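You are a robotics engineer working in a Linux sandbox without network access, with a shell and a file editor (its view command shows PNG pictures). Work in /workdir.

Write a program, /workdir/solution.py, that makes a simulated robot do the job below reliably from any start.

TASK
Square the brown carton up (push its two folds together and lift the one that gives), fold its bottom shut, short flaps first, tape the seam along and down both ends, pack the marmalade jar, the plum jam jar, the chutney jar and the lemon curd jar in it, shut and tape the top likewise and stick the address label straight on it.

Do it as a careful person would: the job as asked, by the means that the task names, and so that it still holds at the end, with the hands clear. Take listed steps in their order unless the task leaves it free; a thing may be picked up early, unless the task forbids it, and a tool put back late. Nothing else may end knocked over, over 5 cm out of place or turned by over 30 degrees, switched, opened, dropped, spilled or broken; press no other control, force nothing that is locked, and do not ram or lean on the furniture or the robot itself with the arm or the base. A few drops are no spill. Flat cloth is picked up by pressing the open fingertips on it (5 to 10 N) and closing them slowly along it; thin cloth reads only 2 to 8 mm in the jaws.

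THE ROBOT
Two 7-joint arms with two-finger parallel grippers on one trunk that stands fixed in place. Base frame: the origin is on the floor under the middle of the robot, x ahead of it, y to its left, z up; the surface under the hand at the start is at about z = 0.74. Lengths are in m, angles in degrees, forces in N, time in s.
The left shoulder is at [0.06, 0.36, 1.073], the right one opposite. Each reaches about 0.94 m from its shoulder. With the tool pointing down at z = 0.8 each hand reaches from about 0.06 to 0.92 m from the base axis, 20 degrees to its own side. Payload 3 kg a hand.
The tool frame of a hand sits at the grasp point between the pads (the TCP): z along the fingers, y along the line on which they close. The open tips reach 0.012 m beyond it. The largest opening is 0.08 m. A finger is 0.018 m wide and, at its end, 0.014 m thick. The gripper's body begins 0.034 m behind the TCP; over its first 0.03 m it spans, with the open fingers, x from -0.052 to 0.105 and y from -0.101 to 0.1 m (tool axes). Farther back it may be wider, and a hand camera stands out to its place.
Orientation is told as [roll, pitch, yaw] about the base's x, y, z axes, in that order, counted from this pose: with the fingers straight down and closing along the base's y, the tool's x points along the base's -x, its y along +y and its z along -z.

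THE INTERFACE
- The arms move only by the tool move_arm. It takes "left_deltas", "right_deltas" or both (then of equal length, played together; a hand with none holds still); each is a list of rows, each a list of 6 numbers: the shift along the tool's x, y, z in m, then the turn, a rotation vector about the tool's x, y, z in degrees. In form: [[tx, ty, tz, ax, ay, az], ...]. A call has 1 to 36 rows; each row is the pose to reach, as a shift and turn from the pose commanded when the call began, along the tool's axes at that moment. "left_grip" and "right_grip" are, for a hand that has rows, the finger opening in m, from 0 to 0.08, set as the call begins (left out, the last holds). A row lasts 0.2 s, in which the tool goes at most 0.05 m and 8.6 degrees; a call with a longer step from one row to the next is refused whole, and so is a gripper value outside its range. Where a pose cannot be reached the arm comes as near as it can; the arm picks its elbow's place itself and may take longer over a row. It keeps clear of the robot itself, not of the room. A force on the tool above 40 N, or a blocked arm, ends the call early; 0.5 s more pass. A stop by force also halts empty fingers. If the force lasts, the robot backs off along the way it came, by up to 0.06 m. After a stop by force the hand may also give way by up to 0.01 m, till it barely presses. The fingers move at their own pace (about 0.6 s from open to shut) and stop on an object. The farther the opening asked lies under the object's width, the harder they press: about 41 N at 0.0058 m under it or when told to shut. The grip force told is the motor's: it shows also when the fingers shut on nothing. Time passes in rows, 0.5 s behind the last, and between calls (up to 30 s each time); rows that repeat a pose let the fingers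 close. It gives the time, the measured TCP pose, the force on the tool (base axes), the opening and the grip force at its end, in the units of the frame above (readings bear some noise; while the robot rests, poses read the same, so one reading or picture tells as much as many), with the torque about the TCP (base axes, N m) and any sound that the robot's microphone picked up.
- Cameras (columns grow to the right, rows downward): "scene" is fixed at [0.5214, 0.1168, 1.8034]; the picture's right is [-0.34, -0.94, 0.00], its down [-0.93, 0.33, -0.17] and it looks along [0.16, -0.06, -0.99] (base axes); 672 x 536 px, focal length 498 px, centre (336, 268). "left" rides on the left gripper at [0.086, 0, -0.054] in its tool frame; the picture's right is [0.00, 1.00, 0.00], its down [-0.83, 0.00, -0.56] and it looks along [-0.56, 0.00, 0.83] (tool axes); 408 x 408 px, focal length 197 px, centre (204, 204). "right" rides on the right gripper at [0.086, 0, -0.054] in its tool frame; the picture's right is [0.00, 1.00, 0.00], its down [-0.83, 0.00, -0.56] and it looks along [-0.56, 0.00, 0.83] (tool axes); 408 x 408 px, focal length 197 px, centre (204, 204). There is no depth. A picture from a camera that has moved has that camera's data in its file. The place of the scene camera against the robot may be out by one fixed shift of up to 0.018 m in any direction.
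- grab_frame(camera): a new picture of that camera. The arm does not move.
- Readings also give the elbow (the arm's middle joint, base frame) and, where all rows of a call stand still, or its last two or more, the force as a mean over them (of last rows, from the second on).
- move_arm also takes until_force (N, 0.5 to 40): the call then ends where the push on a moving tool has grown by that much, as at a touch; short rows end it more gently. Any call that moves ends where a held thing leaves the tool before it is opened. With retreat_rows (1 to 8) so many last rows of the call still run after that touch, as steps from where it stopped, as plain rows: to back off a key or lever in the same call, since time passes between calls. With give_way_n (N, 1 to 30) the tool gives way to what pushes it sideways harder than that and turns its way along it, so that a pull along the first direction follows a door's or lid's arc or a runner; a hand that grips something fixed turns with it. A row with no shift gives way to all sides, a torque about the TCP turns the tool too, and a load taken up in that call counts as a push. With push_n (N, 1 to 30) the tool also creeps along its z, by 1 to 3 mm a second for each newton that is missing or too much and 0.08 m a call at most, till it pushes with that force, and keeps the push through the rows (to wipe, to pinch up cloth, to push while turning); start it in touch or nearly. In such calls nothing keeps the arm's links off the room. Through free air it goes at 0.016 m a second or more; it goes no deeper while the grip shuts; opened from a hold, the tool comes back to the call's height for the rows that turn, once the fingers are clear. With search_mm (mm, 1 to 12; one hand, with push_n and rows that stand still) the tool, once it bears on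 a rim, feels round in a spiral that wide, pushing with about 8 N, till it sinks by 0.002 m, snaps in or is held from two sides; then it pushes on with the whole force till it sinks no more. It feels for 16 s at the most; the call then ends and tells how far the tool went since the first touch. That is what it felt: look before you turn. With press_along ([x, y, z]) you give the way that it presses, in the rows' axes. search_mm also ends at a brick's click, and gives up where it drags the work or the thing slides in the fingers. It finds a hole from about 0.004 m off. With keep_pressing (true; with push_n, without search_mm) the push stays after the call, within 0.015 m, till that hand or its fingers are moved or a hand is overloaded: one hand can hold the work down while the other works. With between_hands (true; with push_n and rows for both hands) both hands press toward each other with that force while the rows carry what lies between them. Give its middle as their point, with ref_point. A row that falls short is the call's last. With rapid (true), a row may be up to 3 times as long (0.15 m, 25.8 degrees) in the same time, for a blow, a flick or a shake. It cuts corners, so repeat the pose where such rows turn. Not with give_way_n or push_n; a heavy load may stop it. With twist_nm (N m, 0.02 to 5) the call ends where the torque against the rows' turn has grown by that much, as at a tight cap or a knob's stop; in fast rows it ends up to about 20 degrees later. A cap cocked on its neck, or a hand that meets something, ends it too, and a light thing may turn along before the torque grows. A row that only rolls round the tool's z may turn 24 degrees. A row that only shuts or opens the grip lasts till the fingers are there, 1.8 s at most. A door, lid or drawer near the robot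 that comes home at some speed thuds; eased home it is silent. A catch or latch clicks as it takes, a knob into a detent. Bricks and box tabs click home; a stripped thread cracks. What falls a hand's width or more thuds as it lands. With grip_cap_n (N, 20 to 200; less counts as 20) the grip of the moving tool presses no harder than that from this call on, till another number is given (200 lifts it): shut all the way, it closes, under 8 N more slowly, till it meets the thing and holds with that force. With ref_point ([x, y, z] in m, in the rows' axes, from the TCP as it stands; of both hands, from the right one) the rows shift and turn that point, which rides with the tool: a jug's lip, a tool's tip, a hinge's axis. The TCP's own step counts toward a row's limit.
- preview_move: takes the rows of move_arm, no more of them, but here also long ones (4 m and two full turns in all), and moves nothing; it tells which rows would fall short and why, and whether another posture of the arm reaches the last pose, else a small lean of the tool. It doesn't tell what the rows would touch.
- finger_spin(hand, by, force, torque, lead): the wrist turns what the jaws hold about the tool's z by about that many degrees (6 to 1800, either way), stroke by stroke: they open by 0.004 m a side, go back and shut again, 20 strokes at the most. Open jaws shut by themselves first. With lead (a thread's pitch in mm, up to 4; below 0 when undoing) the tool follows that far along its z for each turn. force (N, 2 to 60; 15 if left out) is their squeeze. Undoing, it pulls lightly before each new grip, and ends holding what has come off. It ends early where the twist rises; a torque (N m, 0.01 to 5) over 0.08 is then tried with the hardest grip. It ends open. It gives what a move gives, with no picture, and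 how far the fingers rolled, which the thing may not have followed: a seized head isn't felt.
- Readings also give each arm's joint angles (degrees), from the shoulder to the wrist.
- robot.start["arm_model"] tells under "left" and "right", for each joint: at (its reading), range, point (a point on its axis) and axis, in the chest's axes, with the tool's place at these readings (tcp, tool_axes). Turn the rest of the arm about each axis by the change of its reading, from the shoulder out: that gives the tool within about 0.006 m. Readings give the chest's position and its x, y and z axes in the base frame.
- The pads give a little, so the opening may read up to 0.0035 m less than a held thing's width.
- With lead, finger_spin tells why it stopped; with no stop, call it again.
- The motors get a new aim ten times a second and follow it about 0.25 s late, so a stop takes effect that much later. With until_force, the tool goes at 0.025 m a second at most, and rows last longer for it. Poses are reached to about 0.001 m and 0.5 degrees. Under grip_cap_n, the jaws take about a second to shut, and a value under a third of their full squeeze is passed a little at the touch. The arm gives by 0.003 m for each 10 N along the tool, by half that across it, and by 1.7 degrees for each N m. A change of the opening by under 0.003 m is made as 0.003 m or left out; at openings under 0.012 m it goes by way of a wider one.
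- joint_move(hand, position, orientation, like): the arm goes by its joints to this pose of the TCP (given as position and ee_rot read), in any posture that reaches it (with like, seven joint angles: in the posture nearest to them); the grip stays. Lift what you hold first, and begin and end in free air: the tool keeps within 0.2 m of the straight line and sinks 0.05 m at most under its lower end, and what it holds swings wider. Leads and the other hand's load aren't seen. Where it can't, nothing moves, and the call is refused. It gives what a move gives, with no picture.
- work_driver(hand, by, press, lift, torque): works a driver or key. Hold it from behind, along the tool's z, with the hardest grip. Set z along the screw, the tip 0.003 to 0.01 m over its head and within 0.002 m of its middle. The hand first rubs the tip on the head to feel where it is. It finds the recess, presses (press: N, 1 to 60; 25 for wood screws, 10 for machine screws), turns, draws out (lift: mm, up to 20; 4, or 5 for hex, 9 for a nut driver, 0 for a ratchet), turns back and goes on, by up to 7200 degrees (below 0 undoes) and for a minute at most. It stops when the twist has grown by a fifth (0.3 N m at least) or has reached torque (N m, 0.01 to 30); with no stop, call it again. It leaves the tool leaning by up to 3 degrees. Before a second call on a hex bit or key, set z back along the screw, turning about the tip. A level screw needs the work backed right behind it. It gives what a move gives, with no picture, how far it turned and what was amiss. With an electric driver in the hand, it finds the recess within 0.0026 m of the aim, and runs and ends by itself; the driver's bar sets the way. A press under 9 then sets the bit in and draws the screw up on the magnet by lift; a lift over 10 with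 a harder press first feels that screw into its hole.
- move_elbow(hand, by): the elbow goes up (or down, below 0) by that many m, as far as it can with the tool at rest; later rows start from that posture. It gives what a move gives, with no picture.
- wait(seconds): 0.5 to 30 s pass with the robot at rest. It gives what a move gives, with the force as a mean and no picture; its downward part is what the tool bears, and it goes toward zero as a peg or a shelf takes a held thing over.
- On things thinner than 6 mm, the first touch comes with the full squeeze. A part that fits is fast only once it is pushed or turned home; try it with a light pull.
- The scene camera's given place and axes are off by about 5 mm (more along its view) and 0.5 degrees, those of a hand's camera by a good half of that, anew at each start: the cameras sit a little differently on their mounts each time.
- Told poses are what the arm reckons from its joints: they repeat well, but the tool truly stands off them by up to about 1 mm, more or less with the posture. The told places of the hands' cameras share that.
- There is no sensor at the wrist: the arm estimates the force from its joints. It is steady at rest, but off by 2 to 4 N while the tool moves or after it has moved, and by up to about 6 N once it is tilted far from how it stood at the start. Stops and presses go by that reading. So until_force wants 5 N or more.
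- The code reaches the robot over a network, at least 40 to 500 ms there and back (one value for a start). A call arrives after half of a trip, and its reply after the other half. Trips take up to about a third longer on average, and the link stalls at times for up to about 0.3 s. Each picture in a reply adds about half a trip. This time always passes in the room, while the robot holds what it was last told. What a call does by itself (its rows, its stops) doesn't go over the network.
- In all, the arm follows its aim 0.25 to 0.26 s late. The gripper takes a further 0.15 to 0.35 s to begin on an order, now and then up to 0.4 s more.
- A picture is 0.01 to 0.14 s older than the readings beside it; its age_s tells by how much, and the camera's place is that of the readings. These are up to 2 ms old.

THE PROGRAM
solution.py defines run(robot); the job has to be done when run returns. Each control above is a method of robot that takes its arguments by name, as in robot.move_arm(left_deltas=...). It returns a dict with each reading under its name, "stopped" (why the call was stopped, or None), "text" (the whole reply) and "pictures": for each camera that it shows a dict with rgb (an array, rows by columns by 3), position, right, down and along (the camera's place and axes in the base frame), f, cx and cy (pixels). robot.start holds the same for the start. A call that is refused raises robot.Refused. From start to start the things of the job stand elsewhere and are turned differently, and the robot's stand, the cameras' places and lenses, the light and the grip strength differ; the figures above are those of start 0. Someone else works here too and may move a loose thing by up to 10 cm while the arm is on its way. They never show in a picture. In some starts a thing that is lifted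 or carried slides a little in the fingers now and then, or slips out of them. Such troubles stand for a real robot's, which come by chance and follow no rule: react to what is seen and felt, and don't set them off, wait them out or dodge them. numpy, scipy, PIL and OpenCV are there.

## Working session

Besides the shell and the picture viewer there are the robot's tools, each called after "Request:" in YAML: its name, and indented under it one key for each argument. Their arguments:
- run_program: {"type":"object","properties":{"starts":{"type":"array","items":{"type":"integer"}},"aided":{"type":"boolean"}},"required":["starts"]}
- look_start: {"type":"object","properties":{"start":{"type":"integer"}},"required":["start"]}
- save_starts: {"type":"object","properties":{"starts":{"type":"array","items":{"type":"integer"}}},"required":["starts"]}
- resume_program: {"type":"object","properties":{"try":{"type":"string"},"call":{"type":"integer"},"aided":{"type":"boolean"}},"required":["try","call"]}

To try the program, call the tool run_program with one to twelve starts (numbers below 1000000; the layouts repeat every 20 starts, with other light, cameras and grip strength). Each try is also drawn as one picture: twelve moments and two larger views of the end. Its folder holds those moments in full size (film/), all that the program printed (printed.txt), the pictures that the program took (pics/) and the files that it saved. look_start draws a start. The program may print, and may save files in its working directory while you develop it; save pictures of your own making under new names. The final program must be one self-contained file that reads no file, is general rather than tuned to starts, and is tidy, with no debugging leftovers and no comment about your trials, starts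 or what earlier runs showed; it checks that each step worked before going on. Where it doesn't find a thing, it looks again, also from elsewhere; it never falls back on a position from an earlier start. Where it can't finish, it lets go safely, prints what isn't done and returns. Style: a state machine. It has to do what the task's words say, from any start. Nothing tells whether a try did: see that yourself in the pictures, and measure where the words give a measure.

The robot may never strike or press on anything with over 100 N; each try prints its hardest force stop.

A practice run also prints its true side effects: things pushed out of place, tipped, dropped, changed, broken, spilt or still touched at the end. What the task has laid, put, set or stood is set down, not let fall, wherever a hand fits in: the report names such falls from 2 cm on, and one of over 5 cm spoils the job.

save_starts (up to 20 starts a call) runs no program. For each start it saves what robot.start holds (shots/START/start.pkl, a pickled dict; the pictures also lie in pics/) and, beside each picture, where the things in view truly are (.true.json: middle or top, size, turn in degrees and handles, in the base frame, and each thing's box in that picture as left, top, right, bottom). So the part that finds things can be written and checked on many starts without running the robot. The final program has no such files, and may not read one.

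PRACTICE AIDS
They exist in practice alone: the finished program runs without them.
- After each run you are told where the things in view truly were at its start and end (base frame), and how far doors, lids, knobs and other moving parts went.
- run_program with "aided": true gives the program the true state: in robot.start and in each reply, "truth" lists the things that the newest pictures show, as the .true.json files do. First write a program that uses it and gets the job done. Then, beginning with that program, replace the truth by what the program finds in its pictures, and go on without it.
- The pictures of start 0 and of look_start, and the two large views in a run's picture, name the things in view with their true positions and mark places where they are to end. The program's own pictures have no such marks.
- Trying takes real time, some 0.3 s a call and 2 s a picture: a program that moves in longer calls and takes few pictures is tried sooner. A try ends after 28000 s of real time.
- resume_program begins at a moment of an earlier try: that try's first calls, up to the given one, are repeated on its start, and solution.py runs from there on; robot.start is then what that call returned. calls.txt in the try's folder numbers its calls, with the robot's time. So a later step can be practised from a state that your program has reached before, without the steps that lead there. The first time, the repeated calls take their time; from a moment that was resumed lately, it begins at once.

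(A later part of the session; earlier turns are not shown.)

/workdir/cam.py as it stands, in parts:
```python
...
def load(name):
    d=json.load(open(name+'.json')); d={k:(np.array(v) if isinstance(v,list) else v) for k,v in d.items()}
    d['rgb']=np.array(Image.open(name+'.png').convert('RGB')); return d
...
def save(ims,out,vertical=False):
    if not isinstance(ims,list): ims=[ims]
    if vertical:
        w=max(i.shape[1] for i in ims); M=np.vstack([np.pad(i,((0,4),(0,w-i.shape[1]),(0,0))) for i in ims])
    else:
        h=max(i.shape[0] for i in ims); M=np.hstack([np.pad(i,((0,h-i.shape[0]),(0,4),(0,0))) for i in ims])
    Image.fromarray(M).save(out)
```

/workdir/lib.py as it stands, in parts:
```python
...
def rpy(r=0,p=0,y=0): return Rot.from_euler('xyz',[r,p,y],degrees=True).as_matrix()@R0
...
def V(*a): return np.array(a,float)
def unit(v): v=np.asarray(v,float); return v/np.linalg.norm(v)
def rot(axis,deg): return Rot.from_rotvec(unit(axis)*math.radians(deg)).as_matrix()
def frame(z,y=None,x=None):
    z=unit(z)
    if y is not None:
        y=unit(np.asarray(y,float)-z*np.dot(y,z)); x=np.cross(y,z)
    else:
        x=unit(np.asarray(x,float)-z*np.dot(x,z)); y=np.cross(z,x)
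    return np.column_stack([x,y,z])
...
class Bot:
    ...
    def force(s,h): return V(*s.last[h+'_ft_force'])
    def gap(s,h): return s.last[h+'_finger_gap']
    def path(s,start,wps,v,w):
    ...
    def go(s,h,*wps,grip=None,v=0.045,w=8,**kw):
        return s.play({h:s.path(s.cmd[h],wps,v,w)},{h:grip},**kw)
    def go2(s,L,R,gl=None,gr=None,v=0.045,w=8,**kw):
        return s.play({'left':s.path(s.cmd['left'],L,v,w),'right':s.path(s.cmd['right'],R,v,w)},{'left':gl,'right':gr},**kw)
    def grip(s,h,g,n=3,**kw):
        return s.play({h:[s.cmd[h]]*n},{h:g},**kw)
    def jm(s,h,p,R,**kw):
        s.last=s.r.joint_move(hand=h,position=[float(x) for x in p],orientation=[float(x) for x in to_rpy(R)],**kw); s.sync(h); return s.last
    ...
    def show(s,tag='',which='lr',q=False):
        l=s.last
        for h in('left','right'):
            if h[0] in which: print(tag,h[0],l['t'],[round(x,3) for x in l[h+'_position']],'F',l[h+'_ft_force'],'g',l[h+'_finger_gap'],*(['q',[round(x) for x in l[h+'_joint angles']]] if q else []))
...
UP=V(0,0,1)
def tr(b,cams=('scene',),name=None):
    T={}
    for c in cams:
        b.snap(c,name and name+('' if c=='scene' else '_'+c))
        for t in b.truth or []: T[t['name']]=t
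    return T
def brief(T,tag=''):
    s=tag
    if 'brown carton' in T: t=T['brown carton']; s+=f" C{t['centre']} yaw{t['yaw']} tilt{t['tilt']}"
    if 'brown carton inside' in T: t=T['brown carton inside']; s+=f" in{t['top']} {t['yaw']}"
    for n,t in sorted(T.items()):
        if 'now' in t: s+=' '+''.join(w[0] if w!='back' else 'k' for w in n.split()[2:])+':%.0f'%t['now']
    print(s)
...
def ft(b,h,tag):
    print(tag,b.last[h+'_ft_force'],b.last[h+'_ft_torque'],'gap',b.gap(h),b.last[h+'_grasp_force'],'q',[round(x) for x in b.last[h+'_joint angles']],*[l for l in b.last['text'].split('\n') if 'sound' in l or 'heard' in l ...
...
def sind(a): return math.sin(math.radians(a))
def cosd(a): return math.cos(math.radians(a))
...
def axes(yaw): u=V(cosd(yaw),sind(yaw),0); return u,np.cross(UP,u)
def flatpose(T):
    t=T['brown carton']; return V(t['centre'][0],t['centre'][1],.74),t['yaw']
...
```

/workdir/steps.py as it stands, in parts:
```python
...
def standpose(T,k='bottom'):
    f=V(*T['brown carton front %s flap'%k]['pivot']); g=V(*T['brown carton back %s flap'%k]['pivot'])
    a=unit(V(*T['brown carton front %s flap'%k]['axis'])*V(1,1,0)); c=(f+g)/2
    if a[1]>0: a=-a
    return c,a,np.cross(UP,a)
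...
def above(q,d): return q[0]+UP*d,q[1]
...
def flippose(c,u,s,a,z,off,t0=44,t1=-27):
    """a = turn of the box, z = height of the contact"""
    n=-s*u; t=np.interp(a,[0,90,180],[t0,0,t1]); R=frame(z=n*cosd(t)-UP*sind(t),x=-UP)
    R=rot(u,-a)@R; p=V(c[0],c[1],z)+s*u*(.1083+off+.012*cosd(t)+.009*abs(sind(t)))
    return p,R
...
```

View /workdir/v/a.png

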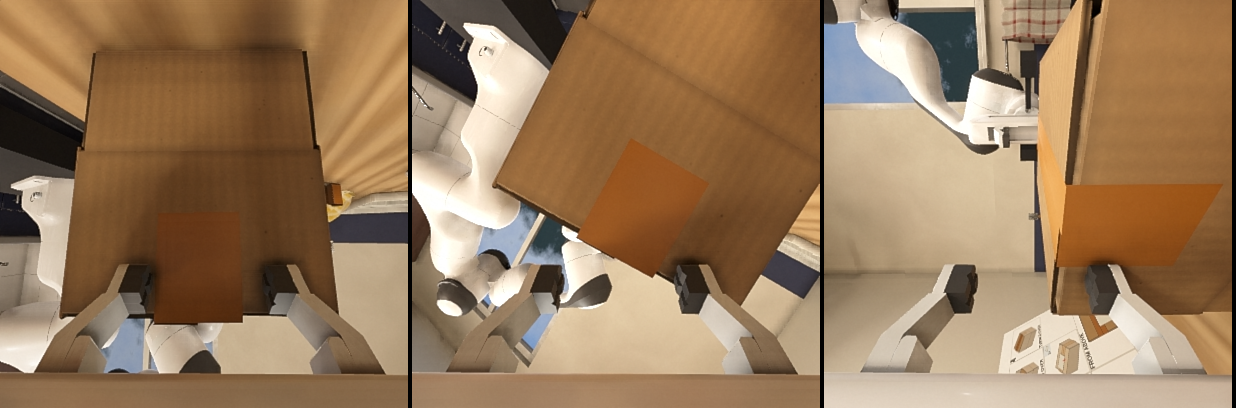

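```bash
cd /workdir; cat > solution.py <<'E'
import sys
sys.path.insert(0,'/workdir')
from steps import *
def run(robot):
    b=Bot(robot); c=V(.4586,-.2184,.917); u,w=axes(-109)
    def two(*ks,**kw): b.go2([flippose(c,u,-1,0,k[0],k[1],k[2]) for k in ks],[flippose(c,u,1,0,k[0],k[1],k[2]) for k in ks],**kw)
    def look(tag):
        t=tr(b,('left',)); print(tag,b.force('left'),b.force('right'),t['brown carton right wall']['centre'])
    two((.857,-.003,44),v=.005); look('up10')
    two((.867,-.003,44),v=.005); look('up20')
    b.last=robot.wait(seconds=2); look('wait')
    two((.847,.006,44),(.85,.006,44),(.85,-.006,44),v=.005); look('again')
    two((.87,-.006,44),v=.005); look('up20')
    b.last=robot.wait(seconds=2); look('wait')
    two((.85,-.006,44),(.85,.008,44),(.865,.008,25),(.865,-.004,25),v=.005); look('25')
    two((.885,-.004,25),v=.005); look('up20')
    b.last=robot.wait(seconds=2); look('wait')
E

```

```text
(no output)
```

Request:
resume_program:
  try: "038_start5"
  call: 145
  aided: true

```text
start 5: the program ran to its end; ended at 280 s after 18 calls; force stops 0; side effects: parcel right is still touched; parcel left is still touched; picture: runs/040_start5/film.png
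truly, at the start (base frame, m): brown carton middle [0.498, -0.186, 0.742], turned -77.0 degrees; marmalade jar middle [0.458, 0.146, 0.771], turned -103.0 degrees; brown carton inside top [0.454, -0.196, 0.818], turned -77.0 degrees; plum jam jar middle [0.456, 0.064, 0.771], turned -94.0 degrees; chutney jar middle [0.54, 0.145, 0.771], turned -85.0 degrees; lemon curd jar middle [0.538, 0.063, 0.771], turned -76.0 degrees; address label middle [0.644, 0.118, 0.815], turned -87.0 degrees; brown carton back top flap middle [0.617, -0.312, 0.751], turned to 0.0 degrees (shut 90.0, open 0.0); carton leaflet middle [0.861, -0.288, 0.873], turned -82.0 degrees; brown carton right top flap middle [0.62, -0.343, 0.744], turned to -0.0 degrees (shut 90.0, open 0.0); brown carton back wall middle [0.531, -0.332, 0.751], turned to 178.0 degrees (shut 90.0, open 0.0); label feeder middle [0.67, 0.12, 0.777], turned -87.0 degrees; brown carton front top flap middle [0.584, -0.166, 0.742], turned to 0.0 degrees (shut 90.0, open 0.0); brown carton right wall middle [0.538, -0.362, 0.744], turned to 2.0 degrees (shut 90.0, open 0.0); brown carton left top flap middle [0.574, -0.138, 0.748], turned to 0.0 degrees (shut 90.0, open 0.0); brown carton left wall middle [0.491, -0.156, 0.748], turned to 2.0 degrees (shut 90.0, open 0.0)
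truly, at the end (base frame, m): brown carton middle [0.533, -0.243, 0.866], turned 74.0 degrees; marmalade jar middle [0.458, 0.146, 0.771], turned -103.0 degrees; brown carton inside top [0.459, -0.221, 0.911], turned 74.0 degrees; plum jam jar middle [0.456, 0.064, 0.771], turned -94.0 degrees; lemon curd jar middle [0.538, 0.063, 0.771], turned -76.0 degrees; address label middle [0.644, 0.118, 0.815], turned -87.0 degrees; brown carton right wall middle [0.49, -0.115, 0.866], turned to 87.4 degrees (shut 90.0, open 0.0); brown carton left wall middle [0.43, -0.32, 0.866], turned to 87.4 degrees (shut 90.0, open 0.0); brown carton left bottom flap middle [0.442, -0.284, 0.913], turned to 90.0 degrees (shut 90.0, open 0.0); brown carton right bottom flap middle [0.478, -0.152, 0.913], turned to 90.0 degrees (shut 90.0, open 0.0); brown carton right top flap middle [0.49, -0.116, 0.782], turned to 1.2 degrees (shut 90.0, open 0.0); brown carton left top flap middle [0.43, -0.321, 0.782], turned to -0.8 degrees (shut 90.0, open 0.0); brown carton front bottom flap middle [0.496, -0.232, 0.917], turned to 90.3 degrees (shut 90.0, open 0.0); brown carton back bottom flap middle [0.424, -0.204, 0.917], turned to 90.3 degrees (shut 90.0, open 0.0); brown carton back wall middle [0.387, -0.193, 0.866], turned to 92.6 degrees (shut 90.0, open 0.0); brown carton front top flap middle [0.532, -0.243, 0.778], turned to 0.3 degrees (shut 90.0, open 0.0)
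truly, parts that move: brown carton back top flap turns from 90 (shut) to 0 (open) degrees: 0 at the start, 0 to 0.6 on the way, 0.6 at the end; brown carton right top flap turns from 90 (shut) to 0 (open) degrees: -0 at the start, -0 to 1.2 on the way, 1.2 at the end; brown carton back wall turns from 90 (shut) to 0 (open) degrees: 178 at the start, 92.6 to 178 on the way, 92.6 at the end; brown carton front top flap turns from 90 (shut) to 0 (open) degrees: 0 at the start, 0 to 0.3 on the way, 0.3 at the end; brown carton right wall turns from 90 (shut) to 0 (open) degrees: 2 at the start, 2 to 87.4 on the way, 87.4 at the end; brown carton left top flap turns from 90 (shut) to 0 (open) degrees: 0 at the start, -0.8 to 0 on the way, -0.8 at the end; brown carton left wall turns from 90 (shut) to 0 (open) degrees: 2 at the start, 2 to 87.4 on the way, 87.4 at the end; brown carton right bottom flap turns from 90 (shut) to 0 (open) degrees: 90 at the start, 90 to 90 on the way, 90 at the end
up10 [ 4.6 12.5 -1.5] [ -7.  -15.7  -0.3] [0.49, -0.116, 0.866]
up20 [ 3.4 11.8 -0.4] [ -6.2 -15.9   0.1] [0.49, -0.115, 0.866]
wait [ 3.5 11.7 -0.6] [ -6.  -15.8  -0.1] [0.49, -0.115, 0.866]
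again [ 5.2 17.9 -0.7] [ -9.6 -23.3   0.2] [0.49, -0.115, 0.866]
up20 [ 5.7 16.8 -2.3] [ -9.7 -20.7  -0.6] [0.49, -0.115, 0.866]
wait [ 6.1 16.8 -2. ] [-10.  -20.6  -0.7] [0.49, -0.115, 0.866]
25 [ 3.4 11.5 -0.8] [ -7.2 -17.5  -0.4] [0.49, -0.115, 0.866]
up20 [ 3.4 12.1 -0.3] [ -6.7 -17.   -0.1] [0.49, -0.115, 0.866]
wait [ 3.2 12.  -0.3] [ -6.5 -17.1  -0.3] [0.49, -0.115, 0.866]
```

```bash
cd /workdir
cat > solution.py <<'E'
import sys
sys.path.insert(0,'/workdir')
from steps import *
def run(robot):
    b=Bot(robot); c=V(.4595,-.2175,.917); u,w=axes(-106.5)
    def two(*ks,**kw): b.go2([flippose(c,u,-1,k[3],k[0],k[1],k[2],k[2]) for k in ks],[flippose(c,u,1,k[3],k[0],k[1],k[2],k[2]) for k in ks],**kw)
    def look(tag):
        t=tr(b,('left',)); print(tag,b.force('left'),b.force('right'),t['brown carton right wall']['centre'])
    def test(tag,t,a,g,z=.87):
        two((z,.012,t,a),gl=g,gr=g); b.go2([b.cmd['left']],[b.cmd['right']]); two((z,-.004,t,a),v=.005); two((z+.015,-.004,t,a),v=.005); look(tag); two((z,-.004,t,a),(z,.012,t,a),v=.005)
    test('closed44',44,0,0,.86)
    two((.9,.04,30,0),(.95,.04,0,90),(.9,.04,0,180))
    test('closed0',0,180,0)
    test('open0',0,180,.06)
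    test('open-27',-27,180,.06)
E

```

```text
(no output)
```

Request:
resume_program:
  try: "038_start5"
  call: 145
  aided: true

```text
start 5: the program ran to its end; ended at 295 s after 25 calls; force stops 0; side effects: none; picture: runs/041_start5/film.png
truly, at the start (base frame, m): brown carton middle [0.498, -0.186, 0.742], turned -77.0 degrees; marmalade jar middle [0.458, 0.146, 0.771], turned -103.0 degrees; brown carton inside top [0.454, -0.196, 0.818], turned -77.0 degrees; plum jam jar middle [0.456, 0.064, 0.771], turned -94.0 degrees; chutney jar middle [0.54, 0.145, 0.771], turned -85.0 degrees; lemon curd jar middle [0.538, 0.063, 0.771], turned -76.0 degrees; address label middle [0.644, 0.118, 0.815], turned -87.0 degrees; brown carton back top flap middle [0.617, -0.312, 0.751], turned to 0.0 degrees (shut 90.0, open 0.0); carton leaflet middle [0.861, -0.288, 0.873], turned -82.0 degrees; brown carton right top flap middle [0.62, -0.343, 0.744], turned to -0.0 degrees (shut 90.0, open 0.0); brown carton back wall middle [0.531, -0.332, 0.751], turned to 178.0 degrees (shut 90.0, open 0.0); label feeder middle [0.67, 0.12, 0.777], turned -87.0 degrees; brown carton front top flap middle [0.584, -0.166, 0.742], turned to 0.0 degrees (shut 90.0, open 0.0); brown carton right wall middle [0.538, -0.362, 0.744], turned to 2.0 degrees (shut 90.0, open 0.0); brown carton left top flap middle [0.574, -0.138, 0.748], turned to 0.0 degrees (shut 90.0, open 0.0); brown carton left wall middle [0.491, -0.156, 0.748], turned to 2.0 degrees (shut 90.0, open 0.0)
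truly, at the end (base frame, m): brown carton middle [0.533, -0.239, 0.866], turned 76.0 degrees; marmalade jar middle [0.458, 0.146, 0.771], turned -103.0 degrees; brown carton inside top [0.458, -0.221, 0.911], turned 76.0 degrees; plum jam jar middle [0.456, 0.064, 0.771], turned -94.0 degrees; lemon curd jar middle [0.538, 0.063, 0.771], turned -76.0 degrees; address label middle [0.644, 0.118, 0.815], turned -87.0 degrees; brown carton right wall middle [0.485, -0.114, 0.866], turned to 87.4 degrees (shut 90.0, open 0.0); brown carton left wall middle [0.433, -0.321, 0.866], turned to 87.4 degrees (shut 90.0, open 0.0); brown carton left bottom flap middle [0.444, -0.284, 0.913], turned to 90.0 degrees (shut 90.0, open 0.0); brown carton right bottom flap middle [0.474, -0.15, 0.913], turned to 90.0 degrees (shut 90.0, open 0.0); brown carton right top flap middle [0.484, -0.114, 0.782], turned to 1.2 degrees (shut 90.0, open 0.0); brown carton left top flap middle [0.433, -0.322, 0.782], turned to -0.8 degrees (shut 90.0, open 0.0); brown carton back bottom flap middle [0.422, -0.205, 0.917], turned to 90.3 degrees (shut 90.0, open 0.0); brown carton front bottom flap middle [0.495, -0.23, 0.917], turned to 90.3 degrees (shut 90.0, open 0.0); brown carton back wall middle [0.385, -0.196, 0.866], turned to 92.6 degrees (shut 90.0, open 0.0); red tray middle [0.498, 0.105, 0.746], turned -91.0 degrees
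truly, parts that move: brown carton back top flap turns from 90 (shut) to 0 (open) degrees: 0 at the start, -0.8 to 0.6 on the way, -0.3 at the end; brown carton right top flap turns from 90 (shut) to 0 (open) degrees: -0 at the start, -0 to 1.2 on the way, 1.2 at the end; brown carton back wall turns from 90 (shut) to 0 (open) degrees: 178 at the start, 92.6 to 178 on the way, 92.6 at the end; brown carton front top flap turns from 90 (shut) to 0 (open) degrees: 0 at the start, 0 to 1.9 on the way, 1 at the end; brown carton right wall turns from 90 (shut) to 0 (open) degrees: 2 at the start, 2 to 87.4 on the way, 87.4 at the end; brown carton left top flap turns from 90 (shut) to 0 (open) degrees: 0 at the start, -0.8 to 0 on the way, -0.8 at the end; brown carton left wall turns from 90 (shut) to 0 (open) degrees: 2 at the start, 2 to 87.4 on the way, 87.4 at the end; brown carton right bottom flap turns from 90 (shut) to 0 (open) degrees: 90 at the start, 90 to 90 on the way, 90 at the end
closed44 [ 3.6 14.4 -1.1] [ -7.  -17.2   0.7] [0.485, -0.113, 0.866]
closed0 [ 2.4 11.2 -3.1] [ -6.1 -16.4  -2.1] [0.487, -0.113, 0.88]
open0 [ 3.6 12.4 -2.8] [ -6.1 -18.3  -0.8] [0.487, -0.113, 0.88]
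open-27 [ 3.2 12.2 -2.1] [ -6.5 -17.7  -0.7] [0.485, -0.113, 0.866]
```

```bash
cd /workdir
cat >> steps.py <<'E'
QH=[10.7,-3.6,4.8,123.7,0.3,59.9,15.4]
def tumble(b,c,u,dest,yaw1,sq=.004):
    yaw0=math.degrees(math.atan2(u[1],u[0]))
    def H(s,a,off,lift=0):
        f=a/90; u,w=axes(yaw0+(yaw1-yaw0)*f); Q=rot(u,-a)
        m=c+(dest-c)*f; m[2]=.74+.0885*cosd(a)+.0765*sind(a)+lift
        return m+Q@(s*u*(.1203+off)-.057*w+UP*.069),rot(u,70-a)@frame(z=-s*u,x=UP)
    def two(*ks,**kw): b.go2([H(-1,*k) for k in ks],[H(1,*k) for k in ks],**kw)
    mid=lambda s:(c+s*u*.22+UP*.12,rpy(0,0,yaw0+90))
    b.go2([mid(-1),H(-1,0,.05,.06),H(-1,0,.015)],[mid(1),H(1,0,.05,.06),H(1,0,.015)],0,0); b.show('near',q=1)
    two((0,-sq),v=.005); b.show('squeeze')
    two((0,-sq,.01),*[(a,-sq,.01) for a in range(10,91,10)],v=.02); b.show('turned',q=1); brief(tr(b,('left',),name='turned'))
    two((90,-sq,0),(90,.015),v=.005); two((90,.04,.12))
def tipup2(b,M,yaw,dest,far=.054,h=.155,up=-.05,az=20):
    u,w=axes(yaw); c=M+u*up
    def RP(t):
        d=w*cosd(az)+u*sind(az); return frame(z=d*sind(t)-UP*cosd(t),x=np.cross(UP,d))
    R0=RP(62); P=c-0.110*w+UP*(h+0.012); d=unit(R0[:,2]*V(1,1,0))
    b.go('left',(P-0.07*d+0.1*UP,RP(30)),(P-0.07*d+0.01*UP,R0),grip=0.08)
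    b.go('left',(P,R0),v=0.02); b.grip('left',0,5); ft(b,'left','pinch'); brief(tr(b,name='pinch'),'pinch')
    def tip(a):
        e=np.interp(a,[0,60,90],[12,20,3]); lw,lz=-far-.05-.06*cosd(e),h+.06*sind(e); f=min(a/70,1)
        return c+(dest-M)*f+w*(far-(far+h/2)*f+lw*cosd(a)+lz*sind(a))+UP*(-lw*sind(a)+lz*cosd(a)+0.006*(1-a/90)),rot(u,-(a+np.interp(a,[0,60,90],[0,0,-27])))@R0
    for a0,a1 in((0,45),(45,90)):
        b.go('left',*[tip(a) for a in np.linspace(a0,a1,8)[1:]]); ft(b,'left',a1); brief(tr(b,name='t%d'%a1),'t%d'%a1)
    b.grip('left',0.04,4); b.go('left',(b.cmd['left'][0]-0.12*b.cmd['left'][1][:,2],None))
E
cat > solution.py <<'E'
import sys
sys.path.insert(0,'/workdir')
from steps import *
def run(robot):
    b=Bot(robot); c=V(.4586,-.2184,.917); u,w=axes(-107)
    b.jm('right',V(.5,-.45,1.06),rpy(),like=QH); b.show('jm','r',1)
    tumble(b,c,u,V(.51,-.22,0),-113); 
    b.go2([(V(.45,0,1.06),rpy())],[(V(.5,-.55,1.1),rpy())]); T=tr(b,name='lying'); brief(T)
    M,yaw=flatpose(T); yaw-=180*(yaw>0)
    tipup2(b,M,yaw,V(.47,-.23,.74)); brief(tr(b,('left','scene'),name='up'))
E
```

```text
(no output)
```

Request:
resume_program:
  try: "038_start5"
  call: 143
  aided: true

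```text
start 5: the program crashed; ended at 274 s after 9 calls; force stops 0; side effects: none; picture: runs/042_start5/film.png
truly, at the start (base frame, m): brown carton middle [0.498, -0.186, 0.742], turned -77.0 degrees; marmalade jar middle [0.458, 0.146, 0.771], turned -103.0 degrees; brown carton inside top [0.454, -0.196, 0.818], turned -77.0 degrees; plum jam jar middle [0.456, 0.064, 0.771], turned -94.0 degrees; chutney jar middle [0.54, 0.145, 0.771], turned -85.0 degrees; lemon curd jar middle [0.538, 0.063, 0.771], turned -76.0 degrees; address label middle [0.644, 0.118, 0.815], turned -87.0 degrees; brown carton back top flap middle [0.617, -0.312, 0.751], turned to 0.0 degrees (shut 90.0, open 0.0); carton leaflet middle [0.861, -0.288, 0.873], turned -82.0 degrees; brown carton right top flap middle [0.62, -0.343, 0.744], turned to -0.0 degrees (shut 90.0, open 0.0); brown carton back wall middle [0.531, -0.332, 0.751], turned to 178.0 degrees (shut 90.0, open 0.0); label feeder middle [0.67, 0.12, 0.777], turned -87.0 degrees; brown carton front top flap middle [0.584, -0.166, 0.742], turned to 0.0 degrees (shut 90.0, open 0.0); brown carton right wall middle [0.538, -0.362, 0.744], turned to 2.0 degrees (shut 90.0, open 0.0); brown carton left top flap middle [0.574, -0.138, 0.748], turned to 0.0 degrees (shut 90.0, open 0.0); brown carton left wall middle [0.491, -0.156, 0.748], turned to 2.0 degrees (shut 90.0, open 0.0)
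truly, at the end (base frame, m): plum jam jar middle [0.456, 0.064, 0.771], turned -94.0 degrees; brown carton back top flap middle [0.464, -0.2, 0.896], turned to -0.3 degrees (shut 90.0, open 0.0); brown carton right top flap middle [0.508, -0.107, 0.818], turned to 1.2 degrees (shut 90.0, open 0.0); brown carton back wall middle [0.546, -0.234, 0.895], turned to 92.6 degrees (shut 90.0, open 0.0); brown carton right wall middle [0.586, -0.139, 0.819], turned to 87.4 degrees (shut 90.0, open 0.0); red tray middle [0.498, 0.105, 0.746], turned -91.0 degrees; red tape gun middle [0.541, -0.527, 0.769], turned 3.0 degrees; brown carton right bottom flap middle [0.614, -0.192, 0.82], turned to 90.0 degrees (shut 90.0, open 0.0); brown carton left wall middle [0.503, -0.336, 0.819], turned to 87.4 degrees (shut 90.0, open 0.0); brown carton back bottom flap middle [0.592, -0.254, 0.857], turned to 90.3 degrees (shut 90.0, open 0.0); brown carton front top flap middle [0.461, -0.206, 0.742], turned to 0.8 degrees (shut 90.0, open 0.0); brown carton left top flap middle [0.424, -0.303, 0.819], turned to -0.8 degrees (shut 90.0, open 0.0); brown carton front bottom flap middle [0.59, -0.26, 0.78], turned to 90.3 degrees (shut 90.0, open 0.0)
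truly, parts that move: brown carton back top flap turns from 90 (shut) to 0 (open) degrees: 0 at the start, -0.3 to 1.3 on the way, -0.3 at the end; brown carton right top flap turns from 90 (shut) to 0 (open) degrees: -0 at the start, -0 to 1.2 on the way, 1.2 at the end; brown carton back wall turns from 90 (shut) to 0 (open) degrees: 178 at the start, 92.6 to 178 on the way, 92.6 at the end; brown carton front top flap turns from 90 (shut) to 0 (open) degrees: 0 at the start, 0 to 0.8 on the way, 0.8 at the end; brown carton right wall turns from 90 (shut) to 0 (open) degrees: 2 at the start, 2 to 87.4 on the way, 87.4 at the end; brown carton left top flap turns from 90 (shut) to 0 (open) degrees: 0 at the start, -0.8 to 0 on the way, -0.8 at the end; brown carton left wall turns from 90 (shut) to 0 (open) degrees: 2 at the start, 2 to 87.4 on the way, 87.4 at the end; brown carton back bottom flap turns from 90 (shut) to 0 (open) degrees: 90.3 at the start, 90.3 to 90.3 on the way, 90.3 at the end
jm r 256.0 [0.5, -0.45, 1.06] F [-0.6, -1.1, -0.2] g 0.06 q [8, -17, -18, 138, -6, 58, -7]
near l 260.1 [0.444, -0.073, 0.897] F [-1.6, -1.5, -1.5] g 0.0 q [-7, 40, 38, 124, 87, 66, -48]
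near r 260.1 [0.364, -0.332, 0.898] F [-2.5, -3.6, -0.1] g 0.0 q [68, -42, -114, 162, 49, 59, -48]
squeeze l 261.5 [0.441, -0.086, 0.899] F [1.0, 8.5, 0.7] g 0.0
squeeze r 261.5 [0.37, -0.318, 0.897] F [-4.4, -13.8, 2.9] g 0.0
turned l 265.9 [0.622, -0.136, 0.884] F [2.3, 5.6, -1.9] g 0.0 q [8, 64, 28, 74, 70, 74, 67]
turned r 265.9 [0.527, -0.359, 0.883] F [-6.6, -11.4, -1.4] g 0.0 q [97, -47, -125, 138, 65, 58, 43]
 kbf:90 ktf:-0 kw:93 fbf:90 lbf:90 ltf:-1 lw:87 rbf:90 rtf:1 rw:87
 kbf:90 ktf:-0 kw:93 fbf:90 ltf:-1 lw:87 rbf:90 rtf:1 rw:87
Traceback (most recent call last):
  File "solution.py", line 9, in run
    M,yaw=flatpose(T); yaw-=180*(yaw>0)
          ~~~~~~~~^^^
  File "/workdir/lib.py", line 122, in flatpose
    t=T['brown carton']; return V(t['centre'][0],t['centre'][1],.74),t['yaw']
      ~^^^^^^^^^^^^^^^^
KeyError: 'brown carton'
```

```bash
cd /workdir
cat >> steps.py <<'E'
def spreadpose(c,d,half,a,ln=22,r=.06):
    R=frame(z=-UP*cosd(ln)-d*sind(ln),x=d)
    tip=c+d*half+r*(d*sind(a)+UP*cosd(a))+.012*(-d*cosd(a)+UP*sind(a))
    return tip-R@V(0,0,.004),R
def spread(b,c,d,half,top=135,ln=22):
    P=lambda s,a:spreadpose(c,s*d,half,a,ln)
    A=[-7]+list(range(5,top+1,10))
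    b.go2([above(P(-1,-7),.06)],[above(P(1,-7),.06)],0,0); b.show('over',q=1)
    b.go2([P(-1,a) for a in A],[P(1,a) for a in A],v=.015); b.show('spread',q=1)
    b.go2([P(-1,100),above(P(-1,80),.1)],[P(1,100),above(P(1,80),.1)],v=.025)
E
cat > solution.py <<'E'
import sys
sys.path.insert(0,'/workdir')
from steps import *
def run(robot):
    b=Bot(robot)
    tipup2(b,V(.5445,-.2375,.74),-112.8,V(.47,-.23,.74)); T=tr(b,('left','scene'),name='up'); brief(T)
    c,u,w=standpose(T,'top'); print(c,u,[T[k]['pivot'] for k in T if 'top flap' in k])
    b.jm('right',V(.6,-.45,1.06),rpy(0,0,60),like=QH)
    b.go('left',(V(.36,-.1,1.06),rpy(0,0,-20)))
    spread(b,c,w,.074); brief(tr(b,name='long'))
E
```

```text
(no output)
```

Request:
resume_program:
  try: "042_start5"
  call: 151
  aided: true

```text
start 5: the program ran to its end; ended at 307 s after 18 calls; force stops 0; side effects: none; picture: runs/043_start5/film.png
truly, at the start (base frame, m): brown carton middle [0.498, -0.186, 0.742], turned -77.0 degrees; marmalade jar middle [0.458, 0.146, 0.771], turned -103.0 degrees; brown carton inside top [0.454, -0.196, 0.818], turned -77.0 degrees; plum jam jar middle [0.456, 0.064, 0.771], turned -94.0 degrees; chutney jar middle [0.54, 0.145, 0.771], turned -85.0 degrees; lemon curd jar middle [0.538, 0.063, 0.771], turned -76.0 degrees; address label middle [0.644, 0.118, 0.815], turned -87.0 degrees; brown carton back top flap middle [0.617, -0.312, 0.751], turned to 0.0 degrees (shut 90.0, open 0.0); carton leaflet middle [0.861, -0.288, 0.873], turned -82.0 degrees; brown carton right top flap middle [0.62, -0.343, 0.744], turned to -0.0 degrees (shut 90.0, open 0.0); brown carton back wall middle [0.531, -0.332, 0.751], turned to 178.0 degrees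 (shut 90.0, open 0.0); label feeder middle [0.67, 0.12, 0.777], turned -87.0 degrees; brown carton front top flap middle [0.584, -0.166, 0.742], turned to 0.0 degrees (shut 90.0, open 0.0); brown carton right wall middle [0.538, -0.362, 0.744], turned to 2.0 degrees (shut 90.0, open 0.0); brown carton left top flap middle [0.574, -0.138, 0.748], turned to 0.0 degrees (shut 90.0, open 0.0); brown carton left wall middle [0.491, -0.156, 0.748], turned to 2.0 degrees (shut 90.0, open 0.0)
truly, at the end (base frame, m): brown carton middle [0.402, -0.187, 0.792], turned 59.0 degrees; marmalade jar middle [0.458, 0.146, 0.771], turned -103.0 degrees; brown carton inside top [0.467, -0.227, 0.748], turned 59.0 degrees; plum jam jar middle [0.456, 0.064, 0.771], turned -94.0 degrees; chutney jar middle [0.54, 0.145, 0.771], turned -85.0 degrees; lemon curd jar middle [0.538, 0.063, 0.771], turned -76.0 degrees; address label middle [0.644, 0.118, 0.815], turned -87.0 degrees; brown carton back top flap middle [0.567, -0.28, 0.857], turned to -68.8 degrees (shut 90.0, open 0.0); brown carton front top flap middle [0.371, -0.168, 0.857], turned to -69.0 degrees (shut 90.0, open 0.0); brown carton back wall middle [0.536, -0.261, 0.792], turned to 92.6 degrees (shut 90.0, open 0.0); brown carton left top flap middle [0.413, -0.316, 0.877], turned to -0.8 degrees (shut 90.0, open 0.0); brown carton right top flap middle [0.524, -0.133, 0.877], turned to 1.2 degrees (shut 90.0, open 0.0); brown carton left wall middle [0.414, -0.315, 0.792], turned to 87.4 degrees (shut 90.0, open 0.0); brown carton right wall middle [0.525, -0.133, 0.792], turned to 87.4 degrees (shut 90.0, open 0.0); brown carton back bottom flap middle [0.504, -0.241, 0.742], turned to 90.3 degrees (shut 90.0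, open 0.0); brown carton front bottom flap middle [0.434, -0.207, 0.742], turned to 90.3 degrees (shut 90.0, open 0.0)
truly, parts that move: brown carton back top flap turns from 90 (shut) to 0 (open) degrees: 0 at the start, -134.8 to 3.8 on the way, -68.8 at the end; brown carton right top flap turns from 90 (shut) to 0 (open) degrees: -0 at the start, -0 to 1.2 on the way, 1.2 at the end; brown carton back wall turns from 90 (shut) to 0 (open) degrees: 178 at the start, 92.6 to 178 on the way, 92.6 at the end; brown carton front top flap turns from 90 (shut) to 0 (open) degrees: 0 at the start, -135.3 to 0.8 on the way, -69 at the end; brown carton right wall turns from 90 (shut) to 0 (open) degrees: 2 at the start, 2 to 87.4 on the way, 87.4 at the end; brown carton left top flap turns from 90 (shut) to 0 (open) degrees: 0 at the start, -0.8 to 0 on the way, -0.8 at the end; brown carton left wall turns from 90 (shut) to 0 (open) degrees: 2 at the start, 2 to 87.4 on the way, 87.4 at the end; brown carton right bottom flap turns from 90 (shut) to 0 (open) degrees: 90 at the start, 90 to 90 on the way, 90 at the end
pinch [-1.8, 0.4, 0.8] [-0.81, -0.08, 0.16] gap 0.0092 26.8 q [26, 26, 26, 120, -158, 30, 64]
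pinch C[0.547, -0.243, 0.743] yaw66.0 tilt1 in[0.587, -0.262, 0.82] 66.0 kbf:90 ktf:-8 kw:93 ftf:1 ltf:-1 lw:87 rbf:90 rtf:1 rw:87
45 [-1.6, -1.6, -1.5] [0.18, 0.05, 0.19] gap 0.0035 27.0 q [5, 32, 48, 109, -26, 29, -60]
t45 C[0.381, -0.167, 0.812] yaw58.0 tilt68 kbf:90 ktf:-3 kw:93 fbf:90 ftf:1 ltf:-1 lw:87 rbf:90 rtf:1 rw:87
90 [-3.8, -3.1, 11.4] [0.33, -0.03, 0.17] gap 0.0035 27.0 q [17, 56, 43, 73, -21, 57, -67]
t90 C[0.399, -0.185, 0.805] yaw58.0 tilt94 kbf:90 ktf:4 kw:93 fbf:90 ftf:1 ltf:-1 lw:87 rbf:90 rtf:1 rw:87
 C[0.403, -0.187, 0.792] yaw58.0 tilt90 kbf:90 ktf:0 kw:93 fbf:90 ftf:1 lbf:90 ltf:-1 lw:87 rbf:90 rtf:1 rw:87
[ 0.47   -0.2245  0.843 ] [-0.52185589 -0.85303366 -0.        ] [[0.526, -0.133, 0.839], [0.537, -0.262, 0.843], [0.403, -0.187, 0.843], [0.414, -0.316, 0.839]]
over l 301.0 [0.422, -0.196, 0.965] F [-1.6, 0.5, -1.9] g 0.0 q [28, 23, 31, 114, -40, 32, 56]
over r 301.0 [0.518, -0.254, 0.965] F [-2.0, -1.2, 0.6] g 0.0 q [-3, 4, 11, 128, 14, 66, -148]
spread l 305.2 [0.361, -0.159, 0.816] F [-2.2, 0.8, 5.1] g 0.0 q [39, 32, 17, 121, -69, 18, 86]
spread r 305.2 [0.579, -0.291, 0.815] F [-1.2, -0.9, 5.6] g 0.0 q [-10, 29, 14, 118, 7, 52, -150]
 C[0.402, -0.187, 0.792] yaw59.0 tilt90 in[0.467, -0.227, 0.748] 59.0 kbf:90 ktf:-69 kw:93 fbf:90 ftf:-69 ltf:-1 lw:87 rtf:1 rw:87
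```

```bash
cd /workdir
cat >> steps.py <<'E'
def jar(b,p,q,yaw):
    R=rpy(0,0,yaw); P=lambda a,z:(V(a[0],a[1],z),R)
    b.go('left',P(p,.93),P(p,.83),grip=.066); b.go('left',P(p,.793),v=.02); b.grip('left',0,4); g=b.gap('left')
    b.go('left',P(p,.85),P(p,.96),v=.03); f=b.force('left')
    b.go('left',P(q,.96),P(q,.86)); b.go('left',P(q,.812),v=.015); print('jar',g,b.gap('left'),f,b.force('left'))
    b.grip('left',.056,3); b.go('left',P(q,.96))
E
cat > solution.py <<'E'
import sys
sys.path.insert(0,'/workdir')
from steps import *
def run(robot):
    b=Bot(robot); c=V(.469,-.2245,.843); u,w=axes(-121)
    b.go2([(c-.17*u+UP*.2,rpy(0,0,-60))],[(c+.17*u+UP*.2,rpy(0,0,60))])
    spread(b,c-UP*.004,u,.104,ln=15); T=tr(b,name='short'); brief(T)
    b.go('right',(V(.5,-.55,1.1),rpy()))
    c,u,w=standpose(tr(b,('left','scene')),'top'); print(c,u); yaw=math.degrees(math.atan2(w[1],w[0]))
    for p,(i,j) in zip([(.456,.064),(.538,.063),(.458,.146),(.54,.145)],[(1,-1),(1,1),(-1,-1),(-1,1)]):
        jar(b,p,c+.033*i*u+.033*j*w,yaw); brief(tr(b,('left',),'j%d%d'%(i,j)))
E
```

```text
(no output)
```

Request:
resume_program:
  try: "043_start5"
  call: 169
  aided: true

```text
start 5: the program ran to its end; ended at 381 s after 44 calls; force stops 0; side effects: none; picture: runs/044_start5/film.png
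truly, at the start (base frame, m): brown carton middle [0.498, -0.186, 0.742], turned -77.0 degrees; marmalade jar middle [0.458, 0.146, 0.771], turned -103.0 degrees; brown carton inside top [0.454, -0.196, 0.818], turned -77.0 degrees; plum jam jar middle [0.456, 0.064, 0.771], turned -94.0 degrees; chutney jar middle [0.54, 0.145, 0.771], turned -85.0 degrees; lemon curd jar middle [0.538, 0.063, 0.771], turned -76.0 degrees; address label middle [0.644, 0.118, 0.815], turned -87.0 degrees; brown carton back top flap middle [0.617, -0.312, 0.751], turned to 0.0 degrees (shut 90.0, open 0.0); carton leaflet middle [0.861, -0.288, 0.873], turned -82.0 degrees; brown carton right top flap middle [0.62, -0.343, 0.744], turned to -0.0 degrees (shut 90.0, open 0.0); brown carton back wall middle [0.531, -0.332, 0.751], turned to 178.0 degrees (shut 90.0, open 0.0); label feeder middle [0.67, 0.12, 0.777], turned -87.0 degrees; brown carton front top flap middle [0.584, -0.166, 0.742], turned to 0.0 degrees (shut 90.0, open 0.0); brown carton right wall middle [0.538, -0.362, 0.744], turned to 2.0 degrees (shut 90.0, open 0.0); brown carton left top flap middle [0.574, -0.138, 0.748], turned to 0.0 degrees (shut 90.0, open 0.0); brown carton left wall middle [0.491, -0.156, 0.748], turned to 2.0 degrees (shut 90.0, open 0.0)
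truly, at the end (base frame, m): brown carton middle [0.402, -0.185, 0.792], turned 57.0 degrees; marmalade jar middle [0.454, -0.183, 0.774], turned -105.0 degrees; brown carton inside top [0.467, -0.226, 0.748], turned 57.0 degrees; plum jam jar middle [0.426, -0.228, 0.773], turned -90.0 degrees; chutney jar middle [0.51, -0.219, 0.773], turned -85.0 degrees; lemon curd jar middle [0.478, -0.269, 0.774], turned -76.0 degrees; brown carton back top flap middle [0.565, -0.282, 0.857], turned to -68.6 degrees (shut 90.0, open 0.0); brown carton right top flap middle [0.544, -0.103, 0.852], turned to -69.8 degrees (shut 90.0, open 0.0); brown carton back wall middle [0.535, -0.262, 0.792], turned to 92.6 degrees (shut 90.0, open 0.0); brown carton front top flap middle [0.372, -0.166, 0.857], turned to -69.0 degrees (shut 90.0, open 0.0); brown carton right wall middle [0.526, -0.134, 0.792], turned to 87.4 degrees (shut 90.0, open 0.0); brown carton left top flap middle [0.393, -0.345, 0.852], turned to -70.6 degrees (shut 90.0, open 0.0); brown carton right bottom flap middle [0.507, -0.167, 0.746], turned to 89.8 degrees (shut 90.0, open 0.0); brown carton back bottom flap middle [0.503, -0.242, 0.742], turned to 90.1 degrees (shut 90.0, open 0.0); brown carton left wall middle [0.411, -0.314, 0.792], turned to 87.4 degrees (shut 90.0, open 0.0); brown carton front bottom flap middle [0.434, -0.206, 0.742], turned to 90.1 degrees (shut 90.0, open 0.0)
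truly, parts that move: brown carton back top flap turns from 90 (shut) to 0 (open) degrees: 0 at the start, -134.8 to 3.8 on the way, -68.6 at the end; brown carton right top flap turns from 90 (shut) to 0 (open) degrees: -0 at the start, -136.8 to 1.2 on the way, -69.8 at the end; brown carton back wall turns from 90 (shut) to 0 (open) degrees: 178 at the start, 92.6 to 178 on the way, 92.6 at the end; brown carton front top flap turns from 90 (shut) to 0 (open) degrees: 0 at the start, -135.3 to 0.8 on the way, -69 at the end; brown carton right wall turns from 90 (shut) to 0 (open) degrees: 2 at the start, 2 to 87.4 on the way, 87.4 at the end; brown carton left top flap turns from 90 (shut) to 0 (open) degrees: 0 at the start, -138.3 to 0 on the way, -70.6 at the end; brown carton left wall turns from 90 (shut) to 0 (open) degrees: 2 at the start, 2 to 87.4 on the way, 87.4 at the end; brown carton right bottom flap turns from 90 (shut) to 0 (open) degrees: 90 at the start, 89.8 to 90 on the way, 89.8 at the end
over l 312.6 [0.514, -0.151, 0.961] F [-1.3, 0.1, 0.1] g 0.0 q [3, 40, 51, 97, -19, 53, -64]
over r 312.6 [0.425, -0.298, 0.96] F [-1.9, -0.8, 0.7] g 0.0 q [-9, -25, 18, 164, 34, 35, -78]
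spread l 316.8 [0.551, -0.091, 0.811] F [-1.2, 0.6, 3.4] g 0.0 q [2, 52, 42, 100, -27, 40, -68]
spread r 316.8 [0.389, -0.358, 0.809] F [-0.6, -1.3, 4.3] g 0.0 q [-2, 5, 10, 163, 78, 11, -128]
 kbf:90 ktf:-69 kw:93 fbf:90 lbf:90 ltf:-71 lw:87 rbf:90 rtf:-70 rw:87
[ 0.4685 -0.2235  0.843 ] [-0.54075759 -0.84117848 -0.        ]
jar 0.0458 0.0455 [-0.6  0.3 -3.3] [-1.2 -1.3 -1.3]
 C[0.402, -0.185, 0.792] yaw57.0 tilt90 in[0.467, -0.226, 0.748] 57.0 kbf:90 ktf:-69 kw:93 fbf:90 ftf:-69 lbf:90 ltf:-71 lw:87 rtf:-70 rw:87
jar 0.046 0.046 [-0.5  0.2 -3.1] [-1.3 -0.5 -1.3]
 C[0.402, -0.185, 0.792] yaw57.0 tilt90 in[0.467, -0.226, 0.748] 57.0 kbf:90 ktf:-69 kw:93 ftf:-69 lbf:90 ltf:-71 lw:87 rtf:-70 rw:87
jar 0.046 0.0458 [-0.5  0.5 -2.4] [-1.7 -1.1 -0.9]
 C[0.402, -0.185, 0.792] yaw57.0 tilt90 in[0.467, -0.226, 0.748] 57.0 ktf:-69 kw:93 fbf:90 ftf:-69 ltf:-71 lw:87 rbf:90 rtf:-70 rw:87
jar 0.0458 0.0458 [-1.2 -0.1 -2.3] [-0.9 -0.5 -1.5]
 C[0.402, -0.185, 0.792] yaw57.0 tilt90 in[0.467, -0.226, 0.748] 57.0 kbf:90 ktf:-69 kw:93 ftf:-69 ltf:-71 lw:87 rbf:90 rtf:-70 rw:87
```

```bash
cd /workdir
python3 -c "
from cam import *
save([load('runs/044_start5/%s'%a)['rgb'] for a in ('j1-1_left','j-11_left')],'v/a.png')"
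```

```text
(no output)
```

View /workdir/v/a.png

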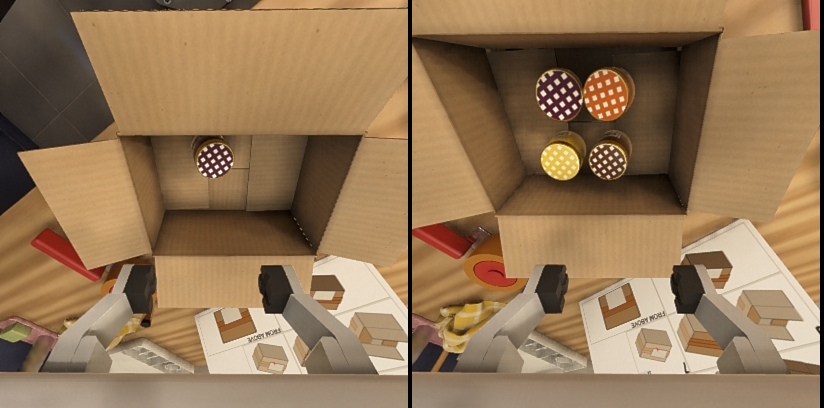

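```bash
cd /workdir; cat >> steps.py <<'E'
def arc(hinge,d,a,face,r,k=.011):
    """centre of the fingertip that holds a flap at a degrees inward; d outward; face = outward lean of the finger's face"""
    e=lambda a:UP*cosd(a)-d*sind(a); n=lambda a:d*cosd(a)+UP*sind(a)
    if a<-face: return hinge+.076*e(a)-(.076-r)*e(-face)+k*n(-face)
    return hinge+r*e(a)+k*n(a)
def short2(c,u,s,a):
    ln=np.interp(a,[-40,30],[13,20]); R=frame(z=-UP*cosd(ln)-s*u*sind(ln),y=-u)
    return arc(c-UP*.004+s*u*.104,s*u,a,ln-11,np.interp(a,[0,90],[.058,.042]),.009)-R@V(0,s*.047,.005),R
def long2(c,u,s,a):
    d=s*np.cross(UP,u); ln=np.interp(a,[-40,30],[20,42]); R=frame(z=-UP*cosd(ln)-d*sind(ln),x=d)
    return arc(c+d*.075,d,a,ln,np.interp(a,[0,90],[.058,.048]))-R@V(0,0,.004),R
def out(q,d): return q[0]+d,q[1]
E
cat > solution.py <<'E'
import sys
sys.path.insert(0,'/workdir')
from steps import *
def run(robot):
    b=Bot(robot); c=V(.4685,-.2235,.843); u,w=axes(-122.7); yaw=-32.7
    S=lambda s,a:short2(c,u,s,a); Lg=lambda s,a:long2(c,u,s,a)
    def look(tag): b.show(tag); brief(tr(b,('scene',),tag))
    b.go2([out(S(-1,-70),-u*.015+UP*.12),out(S(-1,-70),-u*.015)],[out(S(1,-70),u*.015+UP*.12),out(S(1,-70),u*.015)],.08,.08)
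    A=range(-70,121,10)
    b.go2([S(-1,a) for a in A],[S(1,a) for a in A],v=.02); look('short')
    b.go2([S(-1,70),above(S(-1,50),.07)],[S(1,70),above(S(1,50),.07)],v=.025); look('rest')
    Rh=frame(z=-UP*cosd(6)-w*sind(6),x=w); H=lambda z:(c+w*.046+UP*(z-.843),Rh)
    b.go2([(c-.16*w-.08*u+UP*.16,rpy(0,0,yaw)),out(Lg(-1,-70),-w*.015+UP*.1),out(Lg(-1,-70),-w*.015)],[(c+.16*u+UP*.17,rpy(0,0,yaw+90)),(c+.06*w+.05*u+UP*.14,rpy(0,0,yaw+170)),H(.92)],0,.08)
    b.go('right',H(.826),v=.015); look('hold')
    b.go('left',*[Lg(-1,a) for a in range(-70,1,10)],v=.02); look('L0')
    b.go('left',*[Lg(-1,a) for a in range(10,41,10)],Lg(-1,45),v=.02); look('L45')
    b.go('right',H(.93),v=.025); b.go('right',out(Lg(1,-70),w*.015+UP*.08),out(Lg(1,-70),w*.015),grip=0); look('left')
    b.go('right',*[Lg(1,a) for a in range(-70,41,10)],v=.02); look('R40')
    A=range(50,93,7)
    b.go2([Lg(-1,a) for a in A],[Lg(1,a) for a in A],v=.015); look('92')
    b.go2([Lg(-1,50),above(Lg(-1,30),.07)],[Lg(1,50),above(Lg(1,30),.07)],v=.025); look('end')
E
```

```text
(no output)
```

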